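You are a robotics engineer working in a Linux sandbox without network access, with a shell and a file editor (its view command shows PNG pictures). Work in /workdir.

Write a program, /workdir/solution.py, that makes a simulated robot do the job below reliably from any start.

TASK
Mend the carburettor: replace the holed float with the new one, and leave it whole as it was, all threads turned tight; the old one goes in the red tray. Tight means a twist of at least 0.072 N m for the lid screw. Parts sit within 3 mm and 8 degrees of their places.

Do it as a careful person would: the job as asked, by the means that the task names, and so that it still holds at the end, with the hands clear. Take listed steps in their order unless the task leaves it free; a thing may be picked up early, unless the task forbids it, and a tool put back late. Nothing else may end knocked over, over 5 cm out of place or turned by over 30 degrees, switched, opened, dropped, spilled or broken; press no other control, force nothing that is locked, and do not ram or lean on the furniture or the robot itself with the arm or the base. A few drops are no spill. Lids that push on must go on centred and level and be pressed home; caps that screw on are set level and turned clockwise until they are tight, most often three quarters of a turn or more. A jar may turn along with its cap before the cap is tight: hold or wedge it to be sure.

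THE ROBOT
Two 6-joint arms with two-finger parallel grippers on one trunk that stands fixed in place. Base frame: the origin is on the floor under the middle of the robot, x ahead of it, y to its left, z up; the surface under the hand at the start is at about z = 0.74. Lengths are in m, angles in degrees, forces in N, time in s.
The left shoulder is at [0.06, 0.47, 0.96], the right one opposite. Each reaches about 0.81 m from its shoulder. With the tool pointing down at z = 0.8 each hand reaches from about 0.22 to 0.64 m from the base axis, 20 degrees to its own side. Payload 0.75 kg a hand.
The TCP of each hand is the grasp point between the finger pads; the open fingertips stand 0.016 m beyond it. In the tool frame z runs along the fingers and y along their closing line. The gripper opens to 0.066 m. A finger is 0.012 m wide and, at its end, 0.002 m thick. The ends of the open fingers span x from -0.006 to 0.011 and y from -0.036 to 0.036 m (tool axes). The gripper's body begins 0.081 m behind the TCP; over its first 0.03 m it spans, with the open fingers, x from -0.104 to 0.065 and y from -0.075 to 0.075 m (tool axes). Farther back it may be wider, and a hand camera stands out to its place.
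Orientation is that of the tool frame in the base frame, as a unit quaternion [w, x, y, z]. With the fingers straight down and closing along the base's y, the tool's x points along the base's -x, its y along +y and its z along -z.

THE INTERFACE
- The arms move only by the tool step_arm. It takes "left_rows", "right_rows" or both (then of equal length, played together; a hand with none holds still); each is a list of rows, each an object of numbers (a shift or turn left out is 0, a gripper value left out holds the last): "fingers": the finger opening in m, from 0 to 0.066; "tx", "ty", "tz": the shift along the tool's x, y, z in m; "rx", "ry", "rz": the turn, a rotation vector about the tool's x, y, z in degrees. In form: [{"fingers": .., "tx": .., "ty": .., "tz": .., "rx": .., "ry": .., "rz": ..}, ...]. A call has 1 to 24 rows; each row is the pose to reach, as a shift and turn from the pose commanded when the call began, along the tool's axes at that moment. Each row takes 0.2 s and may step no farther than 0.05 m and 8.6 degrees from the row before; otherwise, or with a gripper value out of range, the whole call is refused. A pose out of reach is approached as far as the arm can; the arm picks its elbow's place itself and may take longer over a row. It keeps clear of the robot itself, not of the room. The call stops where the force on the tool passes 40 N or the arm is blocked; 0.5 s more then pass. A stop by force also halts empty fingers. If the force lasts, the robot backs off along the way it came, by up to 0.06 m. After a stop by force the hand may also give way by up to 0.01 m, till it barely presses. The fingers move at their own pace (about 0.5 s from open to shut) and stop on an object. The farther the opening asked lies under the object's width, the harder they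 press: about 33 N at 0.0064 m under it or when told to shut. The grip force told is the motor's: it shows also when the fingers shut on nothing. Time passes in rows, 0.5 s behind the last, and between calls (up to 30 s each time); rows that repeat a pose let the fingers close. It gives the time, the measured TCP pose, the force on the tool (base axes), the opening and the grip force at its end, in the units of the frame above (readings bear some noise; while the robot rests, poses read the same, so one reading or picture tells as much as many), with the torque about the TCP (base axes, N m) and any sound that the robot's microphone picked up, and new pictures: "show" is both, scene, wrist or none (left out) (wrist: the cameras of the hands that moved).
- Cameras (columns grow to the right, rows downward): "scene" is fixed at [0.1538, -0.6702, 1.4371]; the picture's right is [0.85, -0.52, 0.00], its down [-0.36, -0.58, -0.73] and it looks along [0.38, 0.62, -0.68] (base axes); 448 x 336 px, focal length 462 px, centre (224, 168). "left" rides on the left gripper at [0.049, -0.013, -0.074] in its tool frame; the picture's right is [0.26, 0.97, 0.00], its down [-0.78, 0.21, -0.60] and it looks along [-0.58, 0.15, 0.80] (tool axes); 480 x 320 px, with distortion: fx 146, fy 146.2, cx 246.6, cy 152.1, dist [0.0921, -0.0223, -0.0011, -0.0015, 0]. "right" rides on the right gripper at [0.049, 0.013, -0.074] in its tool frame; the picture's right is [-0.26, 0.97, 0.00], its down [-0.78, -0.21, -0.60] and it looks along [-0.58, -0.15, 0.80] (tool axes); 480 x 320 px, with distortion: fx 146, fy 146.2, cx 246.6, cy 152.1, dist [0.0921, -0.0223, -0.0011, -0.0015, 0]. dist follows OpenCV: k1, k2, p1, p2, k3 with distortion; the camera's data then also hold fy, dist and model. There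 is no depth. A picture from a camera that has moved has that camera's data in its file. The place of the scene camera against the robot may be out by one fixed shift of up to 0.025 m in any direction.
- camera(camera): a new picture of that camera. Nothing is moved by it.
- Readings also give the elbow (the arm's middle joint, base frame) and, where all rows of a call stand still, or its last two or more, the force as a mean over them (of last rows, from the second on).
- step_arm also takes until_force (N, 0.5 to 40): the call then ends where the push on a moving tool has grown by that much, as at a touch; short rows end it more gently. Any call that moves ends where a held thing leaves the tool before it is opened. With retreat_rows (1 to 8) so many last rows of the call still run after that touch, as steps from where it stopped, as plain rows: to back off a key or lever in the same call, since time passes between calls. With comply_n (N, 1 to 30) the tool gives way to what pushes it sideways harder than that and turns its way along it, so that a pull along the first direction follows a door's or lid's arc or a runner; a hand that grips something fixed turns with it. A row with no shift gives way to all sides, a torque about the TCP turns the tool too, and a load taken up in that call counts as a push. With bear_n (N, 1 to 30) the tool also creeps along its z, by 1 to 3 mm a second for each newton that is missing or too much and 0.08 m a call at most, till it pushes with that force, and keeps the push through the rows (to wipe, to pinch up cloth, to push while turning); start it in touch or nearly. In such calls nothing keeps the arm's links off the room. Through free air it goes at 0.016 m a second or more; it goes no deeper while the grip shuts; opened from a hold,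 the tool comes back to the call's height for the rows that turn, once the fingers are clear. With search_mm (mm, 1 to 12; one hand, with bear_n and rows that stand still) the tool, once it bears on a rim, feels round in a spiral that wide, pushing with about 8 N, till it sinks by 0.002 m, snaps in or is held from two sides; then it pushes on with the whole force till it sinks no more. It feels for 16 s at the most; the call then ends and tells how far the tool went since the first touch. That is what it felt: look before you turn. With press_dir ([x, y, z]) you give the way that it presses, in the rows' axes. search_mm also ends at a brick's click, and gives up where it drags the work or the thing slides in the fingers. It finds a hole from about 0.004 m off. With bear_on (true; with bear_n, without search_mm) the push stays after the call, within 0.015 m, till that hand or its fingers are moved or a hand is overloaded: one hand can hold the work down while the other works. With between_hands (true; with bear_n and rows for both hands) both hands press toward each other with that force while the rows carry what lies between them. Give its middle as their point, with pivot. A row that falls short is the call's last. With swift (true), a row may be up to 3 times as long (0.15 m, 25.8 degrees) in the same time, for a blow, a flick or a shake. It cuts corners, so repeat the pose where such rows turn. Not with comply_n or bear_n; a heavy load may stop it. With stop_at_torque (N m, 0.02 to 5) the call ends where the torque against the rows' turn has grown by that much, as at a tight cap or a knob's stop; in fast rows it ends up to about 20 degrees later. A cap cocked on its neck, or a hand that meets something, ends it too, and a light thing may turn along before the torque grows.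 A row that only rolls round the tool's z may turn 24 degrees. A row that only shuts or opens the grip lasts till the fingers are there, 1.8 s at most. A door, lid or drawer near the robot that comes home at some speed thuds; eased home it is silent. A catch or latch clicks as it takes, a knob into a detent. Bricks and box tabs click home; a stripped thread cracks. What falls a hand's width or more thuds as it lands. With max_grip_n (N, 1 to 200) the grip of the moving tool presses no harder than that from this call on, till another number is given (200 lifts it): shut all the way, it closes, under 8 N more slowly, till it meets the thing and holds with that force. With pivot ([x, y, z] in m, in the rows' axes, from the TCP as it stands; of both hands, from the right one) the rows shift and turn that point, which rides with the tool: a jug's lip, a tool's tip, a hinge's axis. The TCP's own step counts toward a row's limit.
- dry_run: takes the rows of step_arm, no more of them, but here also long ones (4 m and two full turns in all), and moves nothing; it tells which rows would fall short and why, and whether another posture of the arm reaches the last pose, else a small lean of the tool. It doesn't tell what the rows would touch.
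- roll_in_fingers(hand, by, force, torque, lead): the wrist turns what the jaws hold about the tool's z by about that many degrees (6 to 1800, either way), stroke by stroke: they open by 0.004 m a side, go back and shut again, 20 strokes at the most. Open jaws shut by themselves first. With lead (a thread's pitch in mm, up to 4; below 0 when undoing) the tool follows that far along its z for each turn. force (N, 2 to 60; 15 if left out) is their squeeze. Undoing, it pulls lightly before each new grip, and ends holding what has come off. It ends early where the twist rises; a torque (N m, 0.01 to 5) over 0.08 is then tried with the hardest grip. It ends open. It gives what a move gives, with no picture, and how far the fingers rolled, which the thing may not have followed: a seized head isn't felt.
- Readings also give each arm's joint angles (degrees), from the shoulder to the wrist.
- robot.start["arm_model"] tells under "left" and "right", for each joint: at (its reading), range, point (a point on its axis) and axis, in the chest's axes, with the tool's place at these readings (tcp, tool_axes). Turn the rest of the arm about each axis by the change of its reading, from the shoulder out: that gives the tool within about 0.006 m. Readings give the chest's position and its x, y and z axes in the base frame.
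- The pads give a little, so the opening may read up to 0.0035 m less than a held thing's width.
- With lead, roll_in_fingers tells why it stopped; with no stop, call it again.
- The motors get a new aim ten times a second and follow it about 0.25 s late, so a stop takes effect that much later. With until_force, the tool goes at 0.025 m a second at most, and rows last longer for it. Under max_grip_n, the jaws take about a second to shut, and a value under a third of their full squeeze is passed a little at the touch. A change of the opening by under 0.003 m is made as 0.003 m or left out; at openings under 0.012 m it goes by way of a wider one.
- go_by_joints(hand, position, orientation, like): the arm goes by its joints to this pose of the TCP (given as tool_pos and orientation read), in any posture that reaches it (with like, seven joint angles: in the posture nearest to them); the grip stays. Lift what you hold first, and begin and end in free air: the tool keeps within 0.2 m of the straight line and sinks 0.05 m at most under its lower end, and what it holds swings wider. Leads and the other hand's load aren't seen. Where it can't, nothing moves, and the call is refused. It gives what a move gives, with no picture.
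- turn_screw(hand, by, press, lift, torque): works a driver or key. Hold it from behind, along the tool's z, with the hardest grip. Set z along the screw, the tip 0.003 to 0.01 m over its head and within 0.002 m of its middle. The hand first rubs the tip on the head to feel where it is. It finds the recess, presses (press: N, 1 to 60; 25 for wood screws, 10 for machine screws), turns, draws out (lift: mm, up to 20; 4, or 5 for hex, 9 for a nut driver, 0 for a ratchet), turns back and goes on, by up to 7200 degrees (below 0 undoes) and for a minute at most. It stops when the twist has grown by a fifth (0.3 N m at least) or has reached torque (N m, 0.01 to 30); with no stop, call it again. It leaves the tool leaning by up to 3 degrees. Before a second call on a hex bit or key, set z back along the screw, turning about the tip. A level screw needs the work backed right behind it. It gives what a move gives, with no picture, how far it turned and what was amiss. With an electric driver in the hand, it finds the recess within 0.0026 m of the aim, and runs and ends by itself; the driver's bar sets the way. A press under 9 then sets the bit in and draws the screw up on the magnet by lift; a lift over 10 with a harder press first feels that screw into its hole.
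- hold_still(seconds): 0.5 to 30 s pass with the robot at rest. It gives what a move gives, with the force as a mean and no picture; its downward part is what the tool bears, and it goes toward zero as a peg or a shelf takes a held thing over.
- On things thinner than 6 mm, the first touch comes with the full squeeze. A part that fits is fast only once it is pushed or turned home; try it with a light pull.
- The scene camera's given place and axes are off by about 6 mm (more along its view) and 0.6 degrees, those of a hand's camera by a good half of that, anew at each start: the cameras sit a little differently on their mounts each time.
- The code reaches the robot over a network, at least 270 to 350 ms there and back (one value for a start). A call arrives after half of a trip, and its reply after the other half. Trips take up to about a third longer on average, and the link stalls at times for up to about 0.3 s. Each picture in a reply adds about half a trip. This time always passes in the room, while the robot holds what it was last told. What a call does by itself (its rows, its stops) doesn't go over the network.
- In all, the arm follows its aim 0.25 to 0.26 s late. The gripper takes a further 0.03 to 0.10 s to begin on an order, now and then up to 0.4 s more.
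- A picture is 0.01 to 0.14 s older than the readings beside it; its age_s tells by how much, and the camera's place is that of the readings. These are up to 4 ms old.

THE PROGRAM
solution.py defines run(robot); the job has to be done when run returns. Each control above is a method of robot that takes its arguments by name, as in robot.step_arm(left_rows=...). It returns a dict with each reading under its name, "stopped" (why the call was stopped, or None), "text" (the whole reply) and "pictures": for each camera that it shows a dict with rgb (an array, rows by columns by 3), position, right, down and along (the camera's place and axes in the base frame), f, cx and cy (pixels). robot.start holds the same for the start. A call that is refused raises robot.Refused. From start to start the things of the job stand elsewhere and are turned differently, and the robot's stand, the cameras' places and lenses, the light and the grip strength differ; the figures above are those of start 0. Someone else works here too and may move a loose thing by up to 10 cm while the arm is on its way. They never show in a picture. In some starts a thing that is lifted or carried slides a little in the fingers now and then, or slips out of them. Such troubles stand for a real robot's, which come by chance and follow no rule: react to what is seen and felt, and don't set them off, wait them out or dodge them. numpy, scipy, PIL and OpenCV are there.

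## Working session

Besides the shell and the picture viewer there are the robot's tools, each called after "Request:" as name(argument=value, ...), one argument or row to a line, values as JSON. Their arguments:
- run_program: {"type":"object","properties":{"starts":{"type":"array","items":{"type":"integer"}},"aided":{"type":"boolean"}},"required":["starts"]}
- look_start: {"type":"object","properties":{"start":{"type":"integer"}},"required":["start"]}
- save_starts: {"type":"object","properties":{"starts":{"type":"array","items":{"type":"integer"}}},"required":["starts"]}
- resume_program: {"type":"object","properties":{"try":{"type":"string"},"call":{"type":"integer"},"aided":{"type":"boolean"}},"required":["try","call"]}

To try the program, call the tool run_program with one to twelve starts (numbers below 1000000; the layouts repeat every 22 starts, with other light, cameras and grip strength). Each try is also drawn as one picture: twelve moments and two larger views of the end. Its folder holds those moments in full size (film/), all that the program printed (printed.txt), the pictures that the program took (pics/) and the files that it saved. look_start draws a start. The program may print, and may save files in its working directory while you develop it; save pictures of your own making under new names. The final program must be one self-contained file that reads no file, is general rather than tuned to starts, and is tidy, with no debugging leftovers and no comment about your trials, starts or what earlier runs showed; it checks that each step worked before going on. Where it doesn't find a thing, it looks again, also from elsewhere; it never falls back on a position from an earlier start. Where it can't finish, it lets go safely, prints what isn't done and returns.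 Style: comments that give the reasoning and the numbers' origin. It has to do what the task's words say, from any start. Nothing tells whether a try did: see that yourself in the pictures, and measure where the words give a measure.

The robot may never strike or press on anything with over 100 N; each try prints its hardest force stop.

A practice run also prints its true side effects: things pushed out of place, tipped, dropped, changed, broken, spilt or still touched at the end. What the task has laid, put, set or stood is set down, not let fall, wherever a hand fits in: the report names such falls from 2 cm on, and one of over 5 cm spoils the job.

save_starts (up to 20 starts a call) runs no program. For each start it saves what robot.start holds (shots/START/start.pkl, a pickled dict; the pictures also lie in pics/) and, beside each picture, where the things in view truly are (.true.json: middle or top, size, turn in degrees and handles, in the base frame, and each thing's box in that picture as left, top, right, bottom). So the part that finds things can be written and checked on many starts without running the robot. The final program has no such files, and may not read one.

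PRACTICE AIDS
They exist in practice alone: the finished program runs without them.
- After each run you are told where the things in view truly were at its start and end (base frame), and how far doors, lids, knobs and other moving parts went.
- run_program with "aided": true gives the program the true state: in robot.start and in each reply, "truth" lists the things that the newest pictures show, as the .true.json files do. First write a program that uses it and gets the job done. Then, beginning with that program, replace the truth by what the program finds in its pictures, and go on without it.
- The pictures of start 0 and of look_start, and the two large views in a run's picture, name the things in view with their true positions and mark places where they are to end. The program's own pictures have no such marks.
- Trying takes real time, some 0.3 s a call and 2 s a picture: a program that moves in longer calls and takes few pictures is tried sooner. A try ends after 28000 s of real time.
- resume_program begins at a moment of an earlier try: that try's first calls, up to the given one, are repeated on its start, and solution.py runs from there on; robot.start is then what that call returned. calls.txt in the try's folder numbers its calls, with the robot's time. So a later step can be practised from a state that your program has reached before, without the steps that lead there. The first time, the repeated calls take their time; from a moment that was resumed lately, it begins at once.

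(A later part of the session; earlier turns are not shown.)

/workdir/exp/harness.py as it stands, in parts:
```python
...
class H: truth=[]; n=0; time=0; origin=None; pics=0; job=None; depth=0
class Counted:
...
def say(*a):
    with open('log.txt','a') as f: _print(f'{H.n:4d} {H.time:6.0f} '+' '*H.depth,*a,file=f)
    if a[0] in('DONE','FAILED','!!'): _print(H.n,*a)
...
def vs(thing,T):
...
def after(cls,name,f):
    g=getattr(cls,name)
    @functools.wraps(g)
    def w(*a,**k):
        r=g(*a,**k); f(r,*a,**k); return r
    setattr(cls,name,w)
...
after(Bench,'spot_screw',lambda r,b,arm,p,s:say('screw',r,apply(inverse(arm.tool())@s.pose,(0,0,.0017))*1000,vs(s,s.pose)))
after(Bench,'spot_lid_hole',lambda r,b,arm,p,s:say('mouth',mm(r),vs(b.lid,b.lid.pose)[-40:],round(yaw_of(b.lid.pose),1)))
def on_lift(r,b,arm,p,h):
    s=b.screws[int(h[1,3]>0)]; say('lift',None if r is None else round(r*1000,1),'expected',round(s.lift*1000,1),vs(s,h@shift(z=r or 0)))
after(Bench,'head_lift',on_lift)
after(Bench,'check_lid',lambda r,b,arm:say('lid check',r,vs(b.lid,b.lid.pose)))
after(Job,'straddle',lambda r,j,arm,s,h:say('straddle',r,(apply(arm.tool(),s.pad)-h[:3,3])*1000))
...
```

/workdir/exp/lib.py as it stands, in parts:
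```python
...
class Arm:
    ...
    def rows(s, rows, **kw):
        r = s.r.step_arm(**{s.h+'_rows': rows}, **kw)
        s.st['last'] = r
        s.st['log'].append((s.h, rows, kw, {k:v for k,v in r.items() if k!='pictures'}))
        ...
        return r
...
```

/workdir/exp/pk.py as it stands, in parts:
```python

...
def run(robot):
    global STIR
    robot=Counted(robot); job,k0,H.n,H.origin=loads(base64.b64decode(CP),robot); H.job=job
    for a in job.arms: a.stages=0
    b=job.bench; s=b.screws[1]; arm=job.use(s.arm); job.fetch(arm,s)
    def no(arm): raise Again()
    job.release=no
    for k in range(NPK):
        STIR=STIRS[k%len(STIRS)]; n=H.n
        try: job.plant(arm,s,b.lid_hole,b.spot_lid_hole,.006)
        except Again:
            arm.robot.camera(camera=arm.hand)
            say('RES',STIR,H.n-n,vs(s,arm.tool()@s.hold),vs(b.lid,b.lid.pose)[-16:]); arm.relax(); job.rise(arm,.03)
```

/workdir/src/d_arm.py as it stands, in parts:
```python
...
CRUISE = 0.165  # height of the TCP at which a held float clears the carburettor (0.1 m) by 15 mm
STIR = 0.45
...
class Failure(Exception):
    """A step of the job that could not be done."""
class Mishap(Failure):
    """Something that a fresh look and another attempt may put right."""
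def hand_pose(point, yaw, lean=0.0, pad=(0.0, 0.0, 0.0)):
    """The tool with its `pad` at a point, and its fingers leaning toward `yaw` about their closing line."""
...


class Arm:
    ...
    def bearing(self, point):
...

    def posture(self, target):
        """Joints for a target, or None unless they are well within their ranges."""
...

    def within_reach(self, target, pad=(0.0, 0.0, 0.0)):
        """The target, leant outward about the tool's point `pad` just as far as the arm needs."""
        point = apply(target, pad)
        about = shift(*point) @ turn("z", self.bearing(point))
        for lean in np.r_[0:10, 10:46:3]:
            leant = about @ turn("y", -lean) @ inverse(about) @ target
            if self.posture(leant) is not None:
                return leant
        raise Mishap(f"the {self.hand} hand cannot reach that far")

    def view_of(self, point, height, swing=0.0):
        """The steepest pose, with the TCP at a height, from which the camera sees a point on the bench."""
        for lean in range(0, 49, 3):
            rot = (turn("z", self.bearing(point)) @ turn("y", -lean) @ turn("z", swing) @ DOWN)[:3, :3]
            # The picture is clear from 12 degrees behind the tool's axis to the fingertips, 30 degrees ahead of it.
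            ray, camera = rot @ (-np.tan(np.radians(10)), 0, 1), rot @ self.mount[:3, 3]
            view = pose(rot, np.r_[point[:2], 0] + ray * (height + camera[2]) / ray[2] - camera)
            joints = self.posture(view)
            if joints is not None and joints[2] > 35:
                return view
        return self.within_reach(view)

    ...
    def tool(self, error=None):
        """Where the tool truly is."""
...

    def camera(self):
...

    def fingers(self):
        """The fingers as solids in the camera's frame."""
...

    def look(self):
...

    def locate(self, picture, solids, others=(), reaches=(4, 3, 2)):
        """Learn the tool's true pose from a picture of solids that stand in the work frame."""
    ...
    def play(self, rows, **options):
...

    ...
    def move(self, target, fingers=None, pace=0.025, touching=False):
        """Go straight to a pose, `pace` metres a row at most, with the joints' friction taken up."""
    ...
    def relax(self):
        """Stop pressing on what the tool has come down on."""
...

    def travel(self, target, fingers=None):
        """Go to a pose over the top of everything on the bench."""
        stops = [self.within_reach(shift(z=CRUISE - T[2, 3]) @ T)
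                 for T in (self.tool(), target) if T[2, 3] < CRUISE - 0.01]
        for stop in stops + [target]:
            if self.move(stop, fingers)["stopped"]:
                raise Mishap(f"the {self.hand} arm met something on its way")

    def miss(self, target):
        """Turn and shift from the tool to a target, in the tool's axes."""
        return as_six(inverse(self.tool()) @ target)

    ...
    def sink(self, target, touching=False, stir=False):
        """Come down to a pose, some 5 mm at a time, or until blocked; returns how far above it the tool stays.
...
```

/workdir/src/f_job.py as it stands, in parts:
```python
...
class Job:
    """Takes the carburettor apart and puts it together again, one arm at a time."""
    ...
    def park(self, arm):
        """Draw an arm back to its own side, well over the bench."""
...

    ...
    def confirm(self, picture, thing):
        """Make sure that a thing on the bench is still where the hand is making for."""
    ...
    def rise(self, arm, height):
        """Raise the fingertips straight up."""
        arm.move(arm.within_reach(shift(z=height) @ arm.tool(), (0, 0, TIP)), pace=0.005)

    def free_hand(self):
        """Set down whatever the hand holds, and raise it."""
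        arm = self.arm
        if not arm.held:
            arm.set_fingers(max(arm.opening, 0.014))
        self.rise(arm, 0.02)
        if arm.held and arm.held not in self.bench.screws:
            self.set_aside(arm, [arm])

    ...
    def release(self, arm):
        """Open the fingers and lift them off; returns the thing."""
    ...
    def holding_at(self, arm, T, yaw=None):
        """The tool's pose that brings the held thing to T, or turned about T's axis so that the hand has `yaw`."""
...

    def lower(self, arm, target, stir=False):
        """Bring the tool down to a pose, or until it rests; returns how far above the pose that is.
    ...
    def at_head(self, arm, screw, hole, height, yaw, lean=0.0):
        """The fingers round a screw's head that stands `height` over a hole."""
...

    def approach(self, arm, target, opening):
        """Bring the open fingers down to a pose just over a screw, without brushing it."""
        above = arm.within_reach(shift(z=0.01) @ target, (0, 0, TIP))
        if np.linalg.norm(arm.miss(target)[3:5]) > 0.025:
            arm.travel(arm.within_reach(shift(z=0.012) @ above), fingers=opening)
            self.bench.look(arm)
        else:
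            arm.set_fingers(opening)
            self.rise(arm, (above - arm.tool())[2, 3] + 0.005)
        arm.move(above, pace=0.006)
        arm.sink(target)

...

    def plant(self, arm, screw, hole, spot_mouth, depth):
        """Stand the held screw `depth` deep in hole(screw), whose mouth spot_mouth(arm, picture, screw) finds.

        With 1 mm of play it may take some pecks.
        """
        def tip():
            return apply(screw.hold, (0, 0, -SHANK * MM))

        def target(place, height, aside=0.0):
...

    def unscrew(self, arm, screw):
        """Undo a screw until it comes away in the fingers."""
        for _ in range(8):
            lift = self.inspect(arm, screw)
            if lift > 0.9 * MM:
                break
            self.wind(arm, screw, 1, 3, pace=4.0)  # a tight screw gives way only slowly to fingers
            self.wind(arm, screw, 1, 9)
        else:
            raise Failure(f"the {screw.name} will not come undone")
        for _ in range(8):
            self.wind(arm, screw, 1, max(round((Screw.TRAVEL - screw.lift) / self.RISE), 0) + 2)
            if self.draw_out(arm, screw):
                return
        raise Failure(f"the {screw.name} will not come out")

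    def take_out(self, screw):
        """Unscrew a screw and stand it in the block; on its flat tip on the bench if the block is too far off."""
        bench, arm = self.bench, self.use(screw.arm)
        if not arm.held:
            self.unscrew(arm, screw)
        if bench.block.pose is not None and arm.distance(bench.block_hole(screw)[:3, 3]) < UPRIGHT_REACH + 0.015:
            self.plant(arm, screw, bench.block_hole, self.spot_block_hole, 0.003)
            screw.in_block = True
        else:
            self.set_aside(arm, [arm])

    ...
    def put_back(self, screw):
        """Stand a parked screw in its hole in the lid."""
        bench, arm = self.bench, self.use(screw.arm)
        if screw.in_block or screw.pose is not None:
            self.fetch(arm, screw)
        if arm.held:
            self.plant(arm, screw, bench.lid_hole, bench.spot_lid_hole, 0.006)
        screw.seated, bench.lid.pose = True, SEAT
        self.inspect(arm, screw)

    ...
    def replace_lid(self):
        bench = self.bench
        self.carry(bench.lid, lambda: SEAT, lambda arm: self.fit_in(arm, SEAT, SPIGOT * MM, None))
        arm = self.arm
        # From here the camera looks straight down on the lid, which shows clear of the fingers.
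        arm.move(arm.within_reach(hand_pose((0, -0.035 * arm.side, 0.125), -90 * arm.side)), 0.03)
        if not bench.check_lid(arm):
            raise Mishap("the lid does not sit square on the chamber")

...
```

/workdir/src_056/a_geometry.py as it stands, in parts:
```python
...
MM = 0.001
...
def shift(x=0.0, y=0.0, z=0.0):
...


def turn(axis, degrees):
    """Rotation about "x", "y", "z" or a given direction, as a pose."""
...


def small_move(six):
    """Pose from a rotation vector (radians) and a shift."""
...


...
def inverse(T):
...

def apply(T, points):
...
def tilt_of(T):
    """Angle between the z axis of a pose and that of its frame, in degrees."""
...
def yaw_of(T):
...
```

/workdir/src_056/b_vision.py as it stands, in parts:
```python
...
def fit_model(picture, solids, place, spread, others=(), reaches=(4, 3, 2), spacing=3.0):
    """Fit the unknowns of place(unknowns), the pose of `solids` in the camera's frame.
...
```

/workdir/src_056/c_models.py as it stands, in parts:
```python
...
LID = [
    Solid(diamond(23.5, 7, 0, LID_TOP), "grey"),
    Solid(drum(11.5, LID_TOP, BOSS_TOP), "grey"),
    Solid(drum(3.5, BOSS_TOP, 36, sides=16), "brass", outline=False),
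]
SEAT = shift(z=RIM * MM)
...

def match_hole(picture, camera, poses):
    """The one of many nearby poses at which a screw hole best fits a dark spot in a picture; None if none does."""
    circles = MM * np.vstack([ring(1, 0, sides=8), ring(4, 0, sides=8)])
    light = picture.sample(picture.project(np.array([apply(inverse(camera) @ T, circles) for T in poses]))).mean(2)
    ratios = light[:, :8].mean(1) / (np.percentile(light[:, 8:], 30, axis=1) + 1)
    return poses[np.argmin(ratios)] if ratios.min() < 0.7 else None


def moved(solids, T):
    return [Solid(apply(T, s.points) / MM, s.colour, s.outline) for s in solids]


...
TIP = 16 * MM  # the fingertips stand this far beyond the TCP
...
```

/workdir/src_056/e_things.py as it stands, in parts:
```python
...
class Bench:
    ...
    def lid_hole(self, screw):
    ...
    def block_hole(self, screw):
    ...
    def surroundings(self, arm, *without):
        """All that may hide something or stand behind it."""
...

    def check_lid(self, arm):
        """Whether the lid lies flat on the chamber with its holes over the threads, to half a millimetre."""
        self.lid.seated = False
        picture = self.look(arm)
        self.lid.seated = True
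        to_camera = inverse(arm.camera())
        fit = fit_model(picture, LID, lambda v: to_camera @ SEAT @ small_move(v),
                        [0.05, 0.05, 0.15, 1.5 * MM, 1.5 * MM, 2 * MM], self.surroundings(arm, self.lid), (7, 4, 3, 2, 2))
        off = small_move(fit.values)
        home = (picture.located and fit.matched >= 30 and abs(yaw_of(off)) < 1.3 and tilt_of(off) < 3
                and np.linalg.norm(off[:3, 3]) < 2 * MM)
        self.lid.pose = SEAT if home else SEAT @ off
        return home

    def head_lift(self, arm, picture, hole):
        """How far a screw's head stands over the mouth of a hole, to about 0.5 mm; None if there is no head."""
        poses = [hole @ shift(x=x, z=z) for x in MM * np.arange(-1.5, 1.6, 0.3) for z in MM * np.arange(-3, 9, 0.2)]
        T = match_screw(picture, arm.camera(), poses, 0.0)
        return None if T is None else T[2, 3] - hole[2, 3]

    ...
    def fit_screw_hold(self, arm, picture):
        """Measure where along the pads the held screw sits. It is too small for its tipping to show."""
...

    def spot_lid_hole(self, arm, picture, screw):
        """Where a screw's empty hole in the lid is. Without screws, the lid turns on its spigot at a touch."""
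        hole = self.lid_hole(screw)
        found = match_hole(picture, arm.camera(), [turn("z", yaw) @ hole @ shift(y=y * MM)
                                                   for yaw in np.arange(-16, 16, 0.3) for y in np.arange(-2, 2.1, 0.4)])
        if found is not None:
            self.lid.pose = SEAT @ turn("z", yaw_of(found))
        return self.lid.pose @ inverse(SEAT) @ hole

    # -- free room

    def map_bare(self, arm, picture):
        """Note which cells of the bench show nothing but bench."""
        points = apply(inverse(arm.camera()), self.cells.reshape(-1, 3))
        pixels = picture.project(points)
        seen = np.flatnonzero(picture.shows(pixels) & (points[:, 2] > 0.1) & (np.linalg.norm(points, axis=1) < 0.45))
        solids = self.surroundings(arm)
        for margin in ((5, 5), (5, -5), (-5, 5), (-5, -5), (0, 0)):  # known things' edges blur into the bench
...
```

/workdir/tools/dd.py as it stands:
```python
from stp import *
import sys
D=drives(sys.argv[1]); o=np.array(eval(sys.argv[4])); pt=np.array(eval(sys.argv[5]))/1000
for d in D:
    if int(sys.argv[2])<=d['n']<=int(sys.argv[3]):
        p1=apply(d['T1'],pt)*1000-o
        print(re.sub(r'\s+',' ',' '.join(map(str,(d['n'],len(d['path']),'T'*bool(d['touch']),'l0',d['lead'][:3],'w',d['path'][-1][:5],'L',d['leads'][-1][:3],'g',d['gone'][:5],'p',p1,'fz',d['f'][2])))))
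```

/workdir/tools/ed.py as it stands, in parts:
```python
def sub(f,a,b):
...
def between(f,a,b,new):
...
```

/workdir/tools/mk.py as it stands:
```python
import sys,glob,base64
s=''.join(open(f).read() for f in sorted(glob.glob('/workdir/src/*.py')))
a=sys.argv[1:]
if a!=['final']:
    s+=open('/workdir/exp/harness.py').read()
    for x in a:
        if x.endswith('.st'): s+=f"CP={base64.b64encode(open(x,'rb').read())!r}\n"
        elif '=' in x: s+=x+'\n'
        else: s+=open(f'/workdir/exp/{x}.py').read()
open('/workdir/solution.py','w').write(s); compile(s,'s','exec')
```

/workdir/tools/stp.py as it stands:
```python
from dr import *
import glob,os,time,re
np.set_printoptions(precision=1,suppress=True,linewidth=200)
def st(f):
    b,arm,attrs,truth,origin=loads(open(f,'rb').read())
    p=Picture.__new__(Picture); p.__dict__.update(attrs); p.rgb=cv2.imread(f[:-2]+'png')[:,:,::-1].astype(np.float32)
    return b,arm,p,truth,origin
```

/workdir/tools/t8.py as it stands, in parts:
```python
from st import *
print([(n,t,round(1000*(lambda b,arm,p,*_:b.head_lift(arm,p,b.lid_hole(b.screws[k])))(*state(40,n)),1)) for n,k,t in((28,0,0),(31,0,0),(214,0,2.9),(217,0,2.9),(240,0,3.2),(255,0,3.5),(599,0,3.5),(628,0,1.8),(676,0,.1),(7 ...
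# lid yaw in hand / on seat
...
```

```bash
cd /workdir && cat > /tmp/e3.py <<'EOF'
from ed import *
f='src/d_arm.py'
between(f,'    def within_reach(self','    def view_of(','''    def within_reach(self, target, pad=(0.0, 0.0, TIP)):
        """The target, leant outward about the tool's point `pad` just as far as the arm needs."""
        def leant(lean):
            return about @ turn("y", -lean) @ inverse(about) @ target

        point = apply(target, pad)
        about = shift(*point) @ turn("z", self.bearing(point))
        lean = next((lean for lean in range(0, 46, 3) if self.posture(leant(lean)) is not None), None)
        if lean is None:
            raise Mishap(f"the {self.hand} hand cannot reach that far")
        for less in (1.5, 0.8, 0.4, 0.2, 0.1):
            if lean and self.posture(leant(lean - less)) is not None:
                lean -= less
        return leant(lean)

''')
f='src/f_job.py'
sub(f,"arm.within_reach(shift(z=height) @ arm.tool(), (0, 0, TIP))","arm.within_reach(shift(z=height) @ arm.tool())")
sub(f,"arm.within_reach(shift(z=0.01) @ target, (0, 0, TIP))","arm.within_reach(shift(z=0.01) @ target)")
between(f,'    def plant(self','    def unscrew(','''    def plant(self, arm, screw, hole, find_mouth, depth):
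        """Stand the held screw `depth` deep in hole(screw), whose mouth find_mouth(arm, screw) looks for.

        With 1 mm of play it may take some pecks.
        """
        def target(place, height):
            T = shift(*place[:3, 3]) @ shift(y=aside, z=height + screw.foot)
            return arm.within_reach(self.holding_at(arm, T, -90 * arm.side), apply(screw.hold, (0, 0, -screw.foot)))

        # The pads fix the screw's tip crosswise, but along them it may have tipped unseen.
        for aside in MM * np.array([0, 0, 1.5, -1.5, 0, 3, -3, 1.5, -1.5, 0, 4.5, -4.5]):
            mouth = find_mouth(arm, screw)
            arm.move(target(mouth, 0.042))
            arm.move(target(mouth, 0.03), pace=0.006)
            arm.sink(target(mouth, 0.015))
            self.bench.fit_screw_hold(arm, self.bench.look(arm))
            arm.sink(target(mouth, 0.005))
            if self.lower(arm, target(mouth, -0.003), stir=STIR > 0) < 1.2 * MM:
                if np.linalg.norm((hole(screw) - mouth)[:2, 3]) > 1.5 * MM:
                    # The shank draws a turned lid back until the tip is over the thread.
                    arm.move(target(hole(screw), -0.004), pace=0.002, touching=True)
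                if self.lower(arm, target(hole(screw), -depth), stir=STIR > 0) < 2 * MM:
                    self.release(arm).pose = None
                    return
            arm.relax()
            self.rise(arm, 0.045)
        raise Failure(f"the {screw.name} will not go into its hole")

    def find_block_hole(self, arm, screw):
        hole = self.bench.block_hole(screw)
        arm.travel(self.at_head(arm, screw, hole, 0.055, -90 * arm.side))
        self.confirm(self.bench.look(arm), self.bench.block)
        return self.bench.block_hole(screw)

    def view_lid(self, arm):
        """Measure how the lid lies on the chamber; returns whether it lies flat."""
        # From here the camera looks straight down on the lid, which shows clear of the fingers.
        arm.travel(arm.within_reach(hand_pose((0, -0.035 * arm.side, 0.135), -90 * arm.side)))
        return self.bench.spot_lid(arm)

    def find_lid_hole(self, arm, screw):
        """Without its screws, the lid turns on its spigot at a touch."""
        self.view_lid(arm)
        return turn("z", yaw_of(self.bench.lid.pose)) @ self.bench.lid_hole(screw)

''')
sub(f,"self.spot_block_hole, 0.003","self.find_block_hole, 0.003")
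sub(f,"bench.spot_lid_hole, 0.006","self.find_lid_hole, 0.006")
between(f,'''        arm = self.arm
        # From here the camera looks straight down on the lid, which shows clear of the fingers.
        arm.move(''','''            raise Mishap("the lid does not sit''','''        if not self.view_lid(self.arm) or abs(yaw_of(bench.lid.pose)) > 6:
''')
f='src/e_things.py'
between(f,'    def check_lid(self','    def head_lift(','''    def spot_lid(self, arm):
        """Measure how the lid lies on the chamber, to about a degree; returns whether it lies flat."""
        picture, lid, fits = arm.look(), self.lid, []
        lid.seated, last = False, lid.pose
        for yaw in (0, -12, 12, -24, 24, -36, 36):
            trial, lid.pose = copy.copy(arm), SEAT @ turn("z", yaw)
            if self.locate(trial, picture, (6, 4, 3, 2)).used:
                seen = inverse(trial.camera()) @ lid.pose
                fit = fit_model(picture, LID, lambda v: seen @ small_move(v), [0.05, 0.05, 0.15, 1.5 * MM, 1.5 * MM, 2 * MM],
                                self.surroundings(trial, lid), (7, 4, 3, 2, 2))
                fits.append((fit.share * (fit.matched >= 25), turn("z", yaw) @ small_move(fit.values), trial))
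                if fits[-1][0] > 0.9:
                    break
        share, off, trial = max(fits, key=lambda fit: fit[0], default=(0, None, None))
        lid.seated, lid.pose = True, last
        if share < 0.6:
            return False
        arm.error, arm.doubt = trial.error, trial.doubt
        flat = tilt_of(off) < 3 and np.linalg.norm(off[:3, 3]) < 2 * MM
        lid.pose = SEAT @ (turn("z", yaw_of(off)) if flat else off)
        self.fits = [(round(f[0], 2), round(yaw_of(f[1]), 1)) for f in fits], tilt_of(off), off[:3, 3] * 1000
        return flat

''')
between(f,'    def spot_lid_hole(self','    # -- free room','')
between('src/c_models.py','def match_hole(','def moved(','')
f='src/d_arm.py'
between(f,'    def travel(self','    def miss(','''    def travel(self, target, fingers=None):
        """Go to a pose: over the top of everything on the bench, unless it is straight up or down."""
        ends = [self.tool(), target] if np.linalg.norm((target - self.tool())[:2, 3]) > 0.012 else []
        stops = [self.within_reach(shift(z=CRUISE - T[2, 3]) @ T) for T in ends if T[2, 3] < CRUISE - 0.01]
        for stop in stops + [target]:
            if self.move(stop, fingers)["stopped"]:
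                raise Mishap(f"the {self.hand} arm met something on its way")

''')
f='exp/harness.py'
between(f,"after(Bench,'spot_lid_hole'","def on_lift","")
sub(f,"after(Bench,'check_lid',lambda r,b,arm:say('lid check',r,vs(b.lid,b.lid.pose)))","after(Bench,'spot_lid',lambda r,b,arm:say('lid check',r,round(yaw_of(b.lid.pose),1),vs(b.lid,b.lid.pose)[-14:],getattr(b,'fits','')))")
sub('exp/pk.py',"b.spot_lid_hole","job.find_lid_hole")
EOF
./py /tmp/e3.py
python tools/mk.py runs/056_start3/cp07_397.st NPK=12 "STIRS=(.45,0)" pk
```

```text
(no output)
```

Request:
resume_program(
  try="056_start3",
  call=397,
  aided=true,
)

```text
start 3: the program crashed; ended at 2043 s after 648 calls; force stops 0; side effects: none; picture: runs/063_start3/film.png
truly, at the start (base frame, m): new float middle [0.51, 0.106, 0.766], turned 136.0 degrees; float chamber lid middle [0.433, -0.04, 0.821], turned -90.0 degrees; lid screw middle [0.433, -0.009, 0.806], turned -90.0 degrees; lid screw middle [0.433, -0.071, 0.806], turned -90.0 degrees; red tray top [0.378, 0.084, 0.744], turned -126.0 degrees; cross screwdriver middle [0.326, -0.198, 0.755], turned 76.0 degrees; screw block middle [0.455, -0.192, 0.746], turned -90.0 degrees; red tray middle [0.378, 0.084, 0.751], turned 54.0 degrees; finned head middle [0.348, -0.4, 0.755], turned -90.0 degrees; new barrel middle [0.506, -0.415, 0.778], turned -90.0 degrees; carburettor leaflet middle [0.684, -0.105, 0.873], turned -89.0 degrees; brass washer middle [0.328, -0.51, 0.757], turned -90.0 degrees; head nut middle [0.276, -0.51, 0.754], turned -90.0 degrees
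truly, at the end (base frame, m): float chamber lid middle [0.433, -0.04, 0.821], turned -91.0 degrees; lid screw middle [0.435, -0.02, 0.814], turned -3.0 degrees; holed float middle [0.377, 0.087, 0.77], turned -77.0 degrees; red tray top [0.378, 0.084, 0.744], turned -126.0 degrees; red tray middle [0.378, 0.084, 0.751], turned 54.0 degrees; screw block middle [0.452, -0.191, 0.746], turned -89.0 degrees; cross screwdriver middle [0.326, -0.198, 0.755], turned 76.0 degrees; carburettor leaflet middle [0.684, -0.105, 0.873], turned -89.0 degrees; finned head middle [0.348, -0.4, 0.755], turned -90.0 degrees; new barrel middle [0.506, -0.415, 0.778], turned -90.0 degrees
1045 !! None stopped in row 4 (right hand): the held thing left the tool; the commanded pose is now the measured one
Traceback (most recent call last):
  File "solution.py", line 1891, in run
    try: job.plant(arm,s,b.lid_hole,job.find_lid_hole,.006)
         ~~~~~~~~~^^^^^^^^^^^^^^^^^^^^^^^^^^^^^^^^^^^^^^^^^
  File "solution.py", line 1779, in w
    try: return g(s,*a,**k)
                ~^^^^^^^^^^
  File "solution.py", line 1566, in plant
    arm.sink(target(mouth, 0.005))
    ~~~~~~~~^^^^^^^^^^^^^^^^^^^^^^
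  File "solution.py", line 1845, in sink
    n=H.n; r=_sink(arm,T,touching,stir)
             ~~~~~^^^^^^^^^^^^^^^^^^^^^
  File "solution.py", line 839, in sink
    self.drive(path, [lead] * len(path))
    ~~~~~~~~~~^^^^^^^^^^^^^^^^^^^^^^^^^^
  File "solution.py", line 1871, in drive
    r=_drive(arm,path,leads,fingers,**k)
  File "solution.py", line 753, in drive
    reply = self.play(rows, **options)
  File "solution.py", line 731, in play
    raise Mishap(f"the {thing.name} slipped out of the fingers")
<run_path>.Mishap: the left screw slipped out of the fingers
```

```bash
cd /workdir && grep "sink\|RES\|lid check" runs/063_start3/log.txt | sed 's/deg \[.*\]//; s/np.float64//g' | cut -c1-150 | head -120
```

```text
 406    823   sink 3  to z 13.4 off [-0.7 -0.7 -2.2]  fz 2.6
 408    826   sink 1  to z 13.4 off [ 0.3  0.2 -1.9]  fz 0.8
 410    828   sink 1  to z 13.4 off [-0.9 -0.6 -1.1]  fz 0.6
 412    830   sink 1  to z 13.4 off [-0.3 -0.3 -0.8]  fz 1.5
 419    843   lid check True -0.1 ] true y-90 t0 ([(1.0, -0.1)], 0.4257116630075276, array([-0.3, -0.1, -0.3]))
 424    852   sink 3  to z 84.0 off [-1.5 -1.6 -8. ]  fz -2.0
 426    855   sink 1  to z 74.0 off [-0.4 -0.1 -0. ]  fz -0.8
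 428    866   sink 2 stir to z 63.5 off [2.  2.1 8.9]  fz 1.3
 432    873   lid check True -0.7 ] true y-90 t0 ([(1.0, -0.7)], 1.1111274904593338, array([-0.1,  0.1,  1. ]))
 436    881   sink 2  to z 84.0 off [-0.   0.5  0.6]  fz -0.2
 439    885   sink 2  to z 74.0 off [2.  1.9 1.6]  fz 2.0
 441    896   sink 2 stir to z 63.5 off [ 0.1  0.2 -0.8]  fz 4.3
 442    902   sink 1 stir to z 60.5 off [0.4 0.3 2. ]  fz 4.1
 443    902  RES 0.45 28 left screw est [ 0.3 31.2 69.8] y91 t1 ERR [ 0.3  0.2 -0.2] true y19 t0 0.] true y-91 t0
 447    908   lid check True -1.2 ] true y-91 t0 ([(1.0, -1.2)], 0.6816030603105244, array([ 0. ,  0.2, -0. ]))
 453    920   sink 4  to z 84.0 off [ 1.1  1.4 -4.5]  fz 0.7
 455    922   sink 1  to z 74.0 off [0.2 0.3 1.1]  fz 0.1
 457    925   sink 2  to z 63.5 off [1.3 3.1 8.7]  fz 10.0
 461    932   lid check True -1.3 ] true y-91 t0 ([(1.0, -1.3)], 0.1893613109569991, array([-0.1,  0.2,  0.1]))
 465    939   sink 2  to z 84.0 off [ -0.4  -1.4 -10.5]  fz -0.6
 467    942   sink 1  to z 74.0 off [-0.3 -0.8 -0.3]  fz 0.5
 468    943   sink 1  to z 63.5 off [ 1.   1.6 10.1]  fz 4.5
 472    950   lid check True -0.9 ] true y-91 t0 ([(1.0, -0.9)], 1.4582545763031314, array([-0.1,  0. ,  0.4]))
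 477    959   sink 3  to z 84.0 off [-1.5 -1.6 -8. ]  fz -2.0
 479    962   sink 1  to z 74.0 off [0.6 0.  3.4]  fz 0.2
 480    964   sink 1  to z 63.5 off [ 2.5  2.9 18.5]  fz 0.4
 484    970   lid check True -1.1 ] true y-91 t0 ([(1.0, -1.1)], 0.6842471858643154, array([-0.1,  0. ,  0.3]))
 489    979   sink 3  to z 84.0 off [0.3 0.6 1. ]  fz 1.5
 492    983   sink 2  to z 74.0 off [1.1 0.3 2. ]  fz 1.8
 494    987   sink 2  to z 63.5 off [0.5 1.1 5.4]  fz 6.0
 495    989   sink 1  to z 62.0 off [-0.3 -0.2  5.4]  fz 6.0
 499    995   lid check True 2.3 ] true y-87 t0 ([(1.0, 2.3)], 0.19804078679622478, array([-0.3, -0.9,  0.7]))
 505   1006   sink 4  to z 84.0 off [1.6 2.4 2.6]  fz 2.3
 508   1010   sink 2  to z 74.0 off [-0.3  0.   2.6]  fz 0.7
 510   1014   sink 2  to z 63.5 off [ 1.7  1.5 10.5]  fz 4.3
 514   1020   lid check True 1.1 ] true y-88 t0 ([(1.0, 1.1)], 0.2658762858365874, array([-0.3, -0.3,  1.3]))
 518   1028   sink 2  to z 84.0 off [-1.4 -1.  -6.4]  fz 0.2
 520   1030   sink 1  to z 74.0 off [-1.5 -0.4  0.2]  fz 4.3
 521   1032   sink 1  to z 63.5 off [-1.   0.9 10.5]  fz 6.3
 525   1038   lid check True 1.1 ] true y-88 t0 ([(1.0, 1.1)], 0.06971994859474624, array([-0.3, -0.3,  1. ]))
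 530   1048   sink 3  to z 84.0 off [ 0.   0.7 -3.7]  fz 1.1
 532   1050   sink 1  to z 74.0 off [0.2 0.5 1.7]  fz 1.5
 534   1053   sink 2  to z 63.5 off [0.9 0.6 3.3]  fz 3.2
 535   1055   sink 1  to z 60.5 off [0.5 0.7 6.1]  fz 10.5
 537   1058   sink 2  to z 59.0 off [0.5 0.9 7.3]  fz 9.4
 541   1065   lid check True 0.5 ] true y-89 t0 ([(1.0, 0.5)], 0.6807465671652353, array([-0. , -0.4,  0.6]))
 546   1074   sink 3  to z 84.0 off [0.4 0.5 4.8]  fz -1.5
 550   1080   sink 3  to z 74.0 off [0.6 1.4 5.9]  fz 0.7
 551   1082   sink 1  to z 63.5 off [ 1.2  0.6 17.5]  fz 0.1
 555   1088   lid check True 0.3 ] true y-89 t0 ([(1.0, 0.3)], 0.3418221440086322, array([-0.1, -0.4,  0.7]))
 560   1098   sink 3  to z 84.0 off [-0.2 -0.7  3.4]  fz -0.9
 564   1103   sink 3  to z 74.0 off [-0.8 -1.4 -2.7]  fz -0.7
 565   1105   sink 1  to z 63.5 off [ 1.2  1.9 15.8]  fz 0.3
 569   1112   lid check True 0.7 ] true y-89 t0 ([(1.0, 0.7)], 0.2505247771995547, array([-0.1, -0.4,  0.5]))
 574   1121   sink 3  to z 84.0 off [-0.9 -1.1 -1.4]  fz -1.0
 577   1125   sink 2  to z 74.0 off [-0.2  0.4  1.2]  fz 1.9
 579   1128   sink 2  to z 63.5 off [2.4 3.1 9.8]  fz 11.8
 583   1135   lid check True 0.4 ] true y-89 t0 ([(1.0, 0.4)], 1.0337195173063962, array([-0.1, -0.3,  0.6]))
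 587   1142   sink 2  to z 84.0 off [-1.  -2.1 -5.1]  fz -0.6
 589   1145   sink 1  to z 74.0 off [-1.  -0.8 -0.2]  fz 1.0
 591   1148   sink 2  to z 63.5 off [2.2 2.4 1.8]  fz 1.7
 592   1150   sink 1  to z 60.5 off [1.7 1.9 2. ]  fz 1.3
 593   1150  RES 0 148 left screw est [ 1.5 37.2 69.8] y92 t3 ERR [ 0.5 -2.8  2.8] true y26 t1 0.] true y-89 t0
 597   1156   lid check True 0.5 ] true y-89 t0 ([(1.0, 0.5)], 0.1977315522436428, array([-0.2, -0.4,  0.5]))
 601   1164   sink 2  to z 84.0 off [-0.3 -0.9 -2. ]  fz 0.0
 604   1168   sink 2  to z 74.0 off [-0.9 -1.  -0.9]  fz 1.0
 606   1180   sink 2 stir to z 63.5 off [ 1.1 -1.6  2.9]  fz 8.1
 607   1186   sink 1 stir to z 60.5 off [ 0.8 -1.6  5.9]  fz 8.7
 608   1191   sink 1 stir to z 59.0 off [ 0.7 -1.6  7.4]  fz 7.6
 612   1198   lid check True 0.1 ] true y-90 t0 ([(1.0, 0.1)], 1.4159976615802303, array([ 0. , -0.5,  0.2]))
 616   1206   sink 2  to z 84.0 off [-0.4  0.2  0.8]  fz -1.0
 619   1210   sink 2  to z 74.0 off [ 0.6  1.1 -0.7]  fz 1.7
 621   1221   sink 2 stir to z 63.5 off [ 0.3 -0.3  2.3]  fz 8.1
 622   1227   sink 1 stir to z 60.5 off [ 0.1 -0.2  5.4]  fz 4.4
 623   1233   sink 1 stir to z 59.0 off [ 0.3 -0.2  6.8]  fz 6.9
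 627   1239   lid check True -1.8 ] true y-92 t0 ([(1.0, -1.8)], 0.21440770272780812, array([-0.3, -0.2, -0.2]))
 632   1248   sink 3  to z 84.0 off [ 0.4  0.2 -3.4]  fz 0.3
 634   1251   sink 1  to z 74.0 off [-0.2 -1.5 -1.7]  fz 0.3
 636   1262   sink 2 stir to z 63.5 off [ 4.6 -1.3  4.9]  fz 8.9
 637   1268   sink 1 stir to z 62.0 off [ 4.9 -1.4  6.6]  fz 4.4
 641   1274   lid check True -10.3  true y-101 t0 ([(1.0, -10.3)], 0.7486619440403041, array([-0.1,  0.3,  0.5]))
 646   1284   sink 3  to z 84.0 off [-1.2 -0.6 -6.2]  fz 0.5
 648   1286   sink 1  to z 74.0 off [-0.6 -0.7  0.6]  fz 0.2
 650   1298   sink 2 stir to z 63.5 off [3.  1.1 5.4]  fz 4.0
 651   1303   sink 1 stir to z 62.0 off [4.  0.9 6.9]  fz 9.3
 655   1310   lid check True -16.9  true y-107 t0 ([(0.61, -2.2), (1.0, -16.9)], 0.4702489035536336, array([0. , 0.1, 0.4]))
 659   1317   sink 2  to z 84.0 off [ 0.4 -0.5 -7.4]  fz -0.2
 661   1320   sink 1  to z 74.0 off [ 0.4  0.5 -1.5]  fz 1.2
 663   1331   sink 2 stir to z 63.5 off [ 2.1 -1.2  2.7]  fz 1.4
 665   1339   sink 1 stir to z 60.5 off [10.5 -2.1  2.6]  fz 0.2
 666   1339  RES 0.45 71 left screw est [10.2 28.7 70.4] y91 t3 ERR [-0.8 -2.3  3.4] true y25 t4 .] true y-110 t0
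 670   1346   lid check True -19.8  true y-110 t0 ([(0.63, -1.3), (0.94, -19.8)], 0.4465622595701473, array([0.1, 0.1, 0.1]))
 675   1356   sink 3  to z 84.0 off [-1.1 -1.2 -9.8]  fz -1.1
 677   1358   sink 1  to z 74.0 off [ 0.5 -0.6 -0.6]  fz -0.6
 678   1360   sink 1  to z 63.5 off [ 0.3  0.1 10.7]  fz 0.3
 684   1370   lid check True -19.4  true y-110 t0 ([(0.64, -1.5), (1.0, -19.4)], 0.8748411775463582, array([0. , 0.1, 0.6]))
 689   1379   sink 3  to z 84.0 off [-1.  -1.5 -5.2]  fz -1.5
 691   1382   sink 1  to z 74.0 off [-0.9 -1.   0.8]  fz -1.1
 692   1383   sink 1  to z 63.5 off [ 0.2  0.  10.9]  fz -0.2
 696   1390   lid check True -19.7  true y-110 t0 ([(0.62, -2.6), (0.96, -19.7)], 0.24573968940376706, array([0.1, 0.3, 0.2]))
 701   1399   sink 3  to z 84.0 off [ 0.2 -0.7 -2.7]  fz 0.4
 704   1403   sink 2  to z 74.0 off [1.2 1.2 5.1]  fz 1.3
 707   1408   sink 3  to z 63.5 off [3.5 2.7 3.8]  fz 3.8
 713   1418   lid check True -18.8  true y-109 t0 ([(0.62, -1.9), (1.0, -18.8)], 0.15636263139379533, array([-0.3, -0. ,  0.3]))
 719   1430   sink 4  to z 84.0 off [-0.2  0.3 -2. ]  fz 0.5
 722   1434   sink 2  to z 74.0 off [0.9 1.1 1.5]  fz 1.4
 724   1438   sink 2  to z 63.5 off [1.  0.9 2.9]  fz 2.2
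 726   1442   sink 1  to z 60.5 off [11.  -0.4  2.1]  fz 4.0
 727   1442  RES 0 59 left screw est [10.8 28.8 69.9] y91 t3 ERR [-0.2 -2.2  2.9] true y25 t4 .] true y-110 t0
 731   1448   lid check True -19.8  true y-110 t0 ([(0.66, -1.1), (0.98, -19.8)], 0.46023911275162127, array([-0. ,  0. ,  0.3]))
 735   1456   sink 2  to z 84.0 off [-0.2 -0.3 -0.7]  fz 0.3
 738   1460   sink 2  to z 74.0 off [ 0.7 -0.8 -9.1]  fz -0.9
 739   1466   sink 1 stir to z 63.5 off [ 1.2 -0.9  0.5]  fz 0.8
 741   1474   sink 1 stir to z 60.5 off [10.6 -3.   2.6]  fz -0.5
 742   1474  RES 0.45 13 left screw est [10.3 27.7 70.4] y91 t3 ERR [-0.7 -3.3  3.4] true y25 t6 .] true y-110 t0
 746   1481   lid check True -19.9  true y-110 t0 ([(0.63, -1.7), (1.0, -19.9)], 0.8030574378379197, array([-0. ,  0.1,  0.4]))
 750   1488   sink 2  to z 84.0 off [ 0.9  0.9 -2.1]  fz 1.5
 753   1493   sink 2  to z 74.0 off [-0.3 -1.1 -4.3]  fz -1.3
 754   1494   sink 1  to z 63.5 off [-0.3 -0.7  5.7]  fz 1.6
 755   1496   sink 1  to z 62.0 off [ 0.4 -0.3  4.2]  fz 1.6
```

```bash
cd /workdir && ./py tools/dd.py 063_start3 462 481 "(0,31,69)" "(3,0,26)" | cut -c1-170; ./py tools/dd.py 063_start3 542 566 "(0,31,69)" "(3,0,26)"
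```

```text
462 4 l0 [ 0.2 0.8 -0.2] w [-0.1 0.3 -0.5 -0. -0.1] L [-0.3 0.8 -0.4] g [-0.2 0.7 -1.1 -0.1 -0.1] p [ 3.1 0.7 39.2] fz -0.3
463 5 l0 [-0.2 0.4 0.2] w [ 0.2 0.8 0.7 0. -0.7] L [0.3 0.8 0.4] g [ 0.2 1. 0.8 0.1 -1.1] p [ 0.1 1.3 24.4] fz -0.4
464 4 l0 [0.2 0.1 0.4] w [ 0. 0.9 -0.7 -0.3 0.2] L [0. 0.8 0.2] g [ 0. 1.8 -1.1 -0.1 0.8] p [-1. -0.2 12.3] fz -0.2
465 4 l0 [-0. 0.8 0.2] w [ 0. -0.9 1.7 -0.3 -1.7] L [0. 0.8 0.2] g [ 0. 0.3 1.4 -0.3 -1.7] p [ 0.3 -1. 2.3] fz -0.6
467 4 l0 [0. 0.2 0.4] w [ 0. -0.3 0.5 0.2 -0.7] L [0. 0.8 0.2] g [ 0. -0.1 0. 0.2 -0.2] p [ 0.4 -0.1 2.5] fz 0.5
468 4 l0 [0. 0.6 0.5] w [ 0. 0.4 0.3 0.1 -0.7] L [0. 0.8 0.2] g [ 0. 0. 0.1 0.1 -0.8] p [1.7 2.3 2.4] fz 4.5
469 2 l0 [-0. 1.2 0.3] w [0. 0. 0. 0. 0.] L [0. 0. 0.] g [ 0. 0. -0.1 0. -0.1] p [2. 3.3 3.2] fz -1.2
470 12 l0 [-0. 0. 0.1] w [ 0. -3.8 -1.1 0. 3.2] L [ 0.1 -0.8 -0.4] g [ 0. -4.4 -1.5 0. 3.3] p [ 3.5 5.3 56.8] fz -1.1
471 4 l0 [ 0. -0. -0.2] w [-0.1 1. 1.1 0.1 -0.3] L [-0.3 0.8 0.4] g [ 0. 0.4 1.6 0.2 -0.8] p [ 0.9 2.3 43.1] fz 1.1
473 4 l0 [-0.3 0.8 0.4] w [ 0.1 0.8 -0.9 -0.2 0.6] L [ 0.3 0.8 -0.4] g [ 0. 0.6 -1.3 -0.2 1.1] p [ 0.6 2. 44.4] fz -0.7
474 6 l0 [ 0.3 0.8 -0.4] w [ 0. 1. 1.2 -0. -1.8] L [0.1 0.8 0.4] g [ 0. 0.3 2.8 0.2 -2.7] p [-0.5 1.4 26.3] fz 0.9
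475 4 l0 [0.1 0.4 0.4] w [ 0. 2. -3.2 -0.1 1.8] L [0. 0.8 0.2] g [ 0. 3.3 -4.4 -0.2 2.6] p [ 0.3 1.2 16. ] fz 0.2
476 4 l0 [0. 0.8 0.2] w [ 0. -1.2 2.1 0.1 -1.7] L [0. 0.8 0.2] g [ 0. 0. 2. 0.1 -1.8] p [-0.8 0.7 5.1] fz -1.7
477 4 l0 [-0. 0.1 0.3] w [ 0. -1.2 0.9 -0. -0.7] L [0. 0.8 0.2] g [ 0. -0.7 1.4 0. -1. ] p [-1. 0.6 4.8] fz -2.0
479 4 l0 [ 0. 0.4 -0.1] w [ 0. 0.4 -0.3 -0. -0.5] L [0. 0.8 0.2] g [ 0. 0. -0.2 -0.2 -0.5] p [1.1 2.5 6.2] fz 0.2
480 4 l0 [-0. 1.1 0.1] w [ 0. 1.1 -1.3 0.1 0.8] L [0. 0.8 0.2] g [ 0. 0. -0.9 0.2 0.1] p [ 3. 5.4 10.8] fz 0.4
481 2 l0 [ 0. 1.8 -0.2] w [0. 0. 0. 0. 0.] L [0. 0. 0.] g [ 0. 0.6 -1.9 0. 0.7] p [ 5.1 8.1 14.2] fz -1.1
542 4 l0 [ 0.2 -0.3 0.2] w [ 0. 0.6 -0.5 -0. -0.1] L [ 0.2 0.8 -0.4] g [ 0. 0.1 0.9 0. -1.4] p [ 0.2 3.5 38.5] fz -2.6
543 5 l0 [ 0.2 -0.1 0.4] w [-0. 1.9 -1.6 0.1 0.9] L [-0.1 0.8 -0.4] g [ 0. 3.3 -4.6 0.2 2.4] p [ 1.2 5.1 28.8] fz 0.2
544 4 l0 [-0.1 0.8 -0.4] w [ 0. -0.4 1.8 -0. -1. ] L [0. 0.8 0.2] g [ 0. 0.2 3.6 -0.1 -2. ] p [-3.3 -0.5 7.2] fz -1.2
545 4 l0 [-0. 0.8 0.2] w [ 0. -0.7 -0.6 -0. -0.1] L [0. 0.8 0.2] g [ 0. -0.5 -1. 0. 0. ] p [ 0.1 3.3 17.7] fz -1.3
546 4 l0 [0. 0.7 0.4] w [ 0. 0. 0.9 0. -0.8] L [0. 0.8 0.2] g [ 0. 0. 0.2 0. -0.1] p [ 0.2 3.5 17.6] fz -1.5
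548 4 l0 [-0. 0.8 0.7] w [ 0. 0.6 -0.3 0.1 0. ] L [0. 0.8 0.2] g [ 0. -0.1 -0.9 0.2 0.5] p [ 0.7 5.6 22.7] fz -0.3
549 4 l0 [-0. 1.3 0.7] w [ 0. 0.8 1.3 -0.1 -1.3] L [0. 0.8 0.2] g [ 0. 0.1 1. -0.3 -1.4] p [ 2.1 5.7 16.7] fz 1.0
550 4 l0 [0. 1.4 0.4] w [ 0. 0.8 1. 0.2 -0.9] L [0. 0.8 0.2] g [ 0. 0.2 1. 0.3 -0.9] p [0.4 5. 8.8] fz 0.7
551 4 l0 [-0. 1.2 0.2] w [ 0. 1.3 -1.5 -0.1 1.2] L [0. 0.8 0.2] g [ 0. 0.9 -1.9 -0.3 1.6] p [1. 4.2 9.8] fz 0.1
552 2 l0 [0. 1.2 0.6] w [0. 0. 0. 0. 0.] L [0. 0. 0.] g [ 0. 0. -0.7 0. 0.7] p [ 1.2 4.7 13.5] fz -2.3
553 12 l0 [-0. -0. 0.7] w [ 0. -4.7 0.6 0. 1.6] L [ 0. -0.8 -0.4] g [ 0. -5.2 -0.5 0. 2.1] p [ 3.5 7.4 70.2] fz -0.1
554 5 l0 [ 0. 0.3 -0.2] w [-0.2 1.5 2.7 0.2 -1.5] L [-0.3 0.8 0.4] g [-0.1 0.2 3.6 0.1 -2.1] p [ 0.3 2.1 48.6] fz 2.5
556 4 l0 [-0.3 0.8 0.4] w [-0. 1.4 -1.1 -0.1 0.8] L [-0.2 0.8 -0.4] g [-0.1 1.1 -0.5 0.1 0.5] p [-0.5 0.5 39.7] fz -1.2
557 5 l0 [-0.2 0.7 -0.2] w [ 0. 1.4 -0.5 -0.2 -0.3] L [ 0.3 0.8 -0.4] g [ 0.1 2.8 -3.2 -0.2 1. ] p [ 1.9 2.7 28.5] fz 0.6
558 4 l0 [ 0.3 0.8 -0.3] w [ 0. -0.5 2. 0.1 -1. ] L [0. 0.8 0.2] g [ 0. 0.1 3.5 0.2 -2. ] p [-3.6 -2.4 7.8] fz -0.5
559 4 l0 [-0. 0.8 0.2] w [ 0. -0.4 -1.2 -0.2 0.4] L [0. 0.8 0.2] g [ 0. 0. -1.4 -0.3 0.7] p [-0.2 -0.5 16.2] fz -1.3
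560 4 l0 [0. 0.6 0.3] w [ 0. -0.2 1. 0.2 -1.2] L [0. 0.8 0.2] g [ 0. 0. 0. 0.1 -0.1] p [-0.3 -0.1 16.2] fz -0.9
562 4 l0 [0. 0.6 0.8] w [ 0. 0.4 0.1 -0. -0.3] L [0. 0.8 0.2] g [ 0. 0. 0.4 0. -0.6] p [ 0.1 1. 14.1] fz -0.6
563 4 l0 [-0. 1.1 -0. ] w [ 0. 0.3 0.7 -0.1 -0.8] L [0. 0.8 0.2] g [ 0. 0. 1.2 -0.1 -1.1] p [-0.2 0. 7. ] fz -0.6
564 4 l0 [-0. 0.9 -0.2] w [ 0. 0.4 -0. -0. -0.3] L [0. 0.8 0.2] g [ 0. -0.1 1.5 0. -1.3] p [-1. -1.2 0.1] fz -0.7
565 4 l0 [ 0. 1.2 -1.1] w [ 0. 1.3 -1.8 0.1 0.7] L [0. 0.8 0.2] g [ 0. 0.3 -2.1 0.1 1.1] p [1.1 2.1 8.1] fz 0.3
566 2 l0 [0. 1.8 0.5] w [0. 0. 0. 0. 0.] L [0. 0. 0.] g [ 0. 0. -1.2 -0.1 1. ] p [ 2. 3.1 14.9] fz -2.0
```

```bash
cd /workdir && cat > exp/n4.py <<'EOF'

def run(robot):
    robot=Counted(robot); job=Job(robot); arm=job.arms[0]; job.park(job.arms[1])
    np.set_printoptions(precision=2,suppress=True,linewidth=250)
    P=np.array([0.43,-0.02,0.14])
    arm.travel(arm.within_reach(hand_pose(P+(0,0,.04),90))); arm.move(hand_pose(P,90),pace=.005)
    def seq(name,rows,n=14,**o):
        J=[arm.joints]; t=H.time
        for k in range(n):
            arm.play(rows(k),**o); J.append(arm.joints)
        J=np.array(J); say(name,o,round((H.time-t)/n,1)); 
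        for k in (1,2,4): say('  ',k,' '.join(f'{x:4.1f}' for x in J[1:,k]-J[0,k]))
    for o in ({},dict(comply_n=30),dict(until_force=40),dict(swift=True),dict(stop_at_torque=5)):
        try:
            seq('roll 3 alt',lambda k:[{'rz':3.0*(-1)**k}],**o)
            seq('3mm z alt',lambda k:[{'tz':3e-3*(-1)**k,'rz':1.0*(-1)**k}],**o)
        except robot.Refused as e: say(o,e)
EOF
python tools/mk.py n4
```

```text
(no output)
```

Request:
run_program(
  starts=[4],
  aided=true,
)

```text
start 4: the program ran to its end; ended at 167 s after 143 calls; force stops 0; side effects: none; picture: runs/064_start4/film.png
truly, at the start (base frame, m): new float middle [0.483, -0.065, 0.766], turned -107.0 degrees; float chamber lid middle [0.483, -0.19, 0.821], turned -90.0 degrees; lid screw middle [0.483, -0.159, 0.806], turned -90.0 degrees; lid screw middle [0.483, -0.221, 0.806], turned -90.0 degrees; red tray top [0.344, -0.039, 0.744], turned 70.0 degrees; red tray middle [0.344, -0.039, 0.751], turned -110.0 degrees; cross screwdriver middle [0.358, -0.304, 0.755], turned 51.0 degrees; screw block middle [0.547, -0.358, 0.746], turned -103.0 degrees; finned head middle [0.398, -0.55, 0.755], turned -90.0 degrees; new barrel middle [0.556, -0.565, 0.778], turned -90.0 degrees; carburettor leaflet middle [0.72, -0.249, 0.873], turned -94.0 degrees; brass washer middle [0.378, -0.66, 0.757], turned -90.0 degrees; new piston middle [0.483, -0.675, 0.762], turned -90.0 degrees; head nut middle [0.326, -0.66, 0.754], turned -90.0 degrees; black plug cap middle [0.568, -0.675, 0.761], turned -90.0 degrees; brass washer middle [0.378, -0.707, 0.757], turned -90.0 degrees
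truly, at the end (base frame, m): new float middle [0.483, -0.065, 0.766], turned -107.0 degrees; float chamber lid middle [0.483, -0.19, 0.821], turned -90.0 degrees; red tray top [0.344, -0.039, 0.744], turned 70.0 degrees; red tray middle [0.344, -0.039, 0.751], turned -110.0 degrees; cross screwdriver middle [0.358, -0.304, 0.755], turned 51.0 degrees; carburettor leaflet middle [0.72, -0.249, 0.873], turned -94.0 degrees; screw block middle [0.547, -0.358, 0.746], turned -103.0 degrees
```

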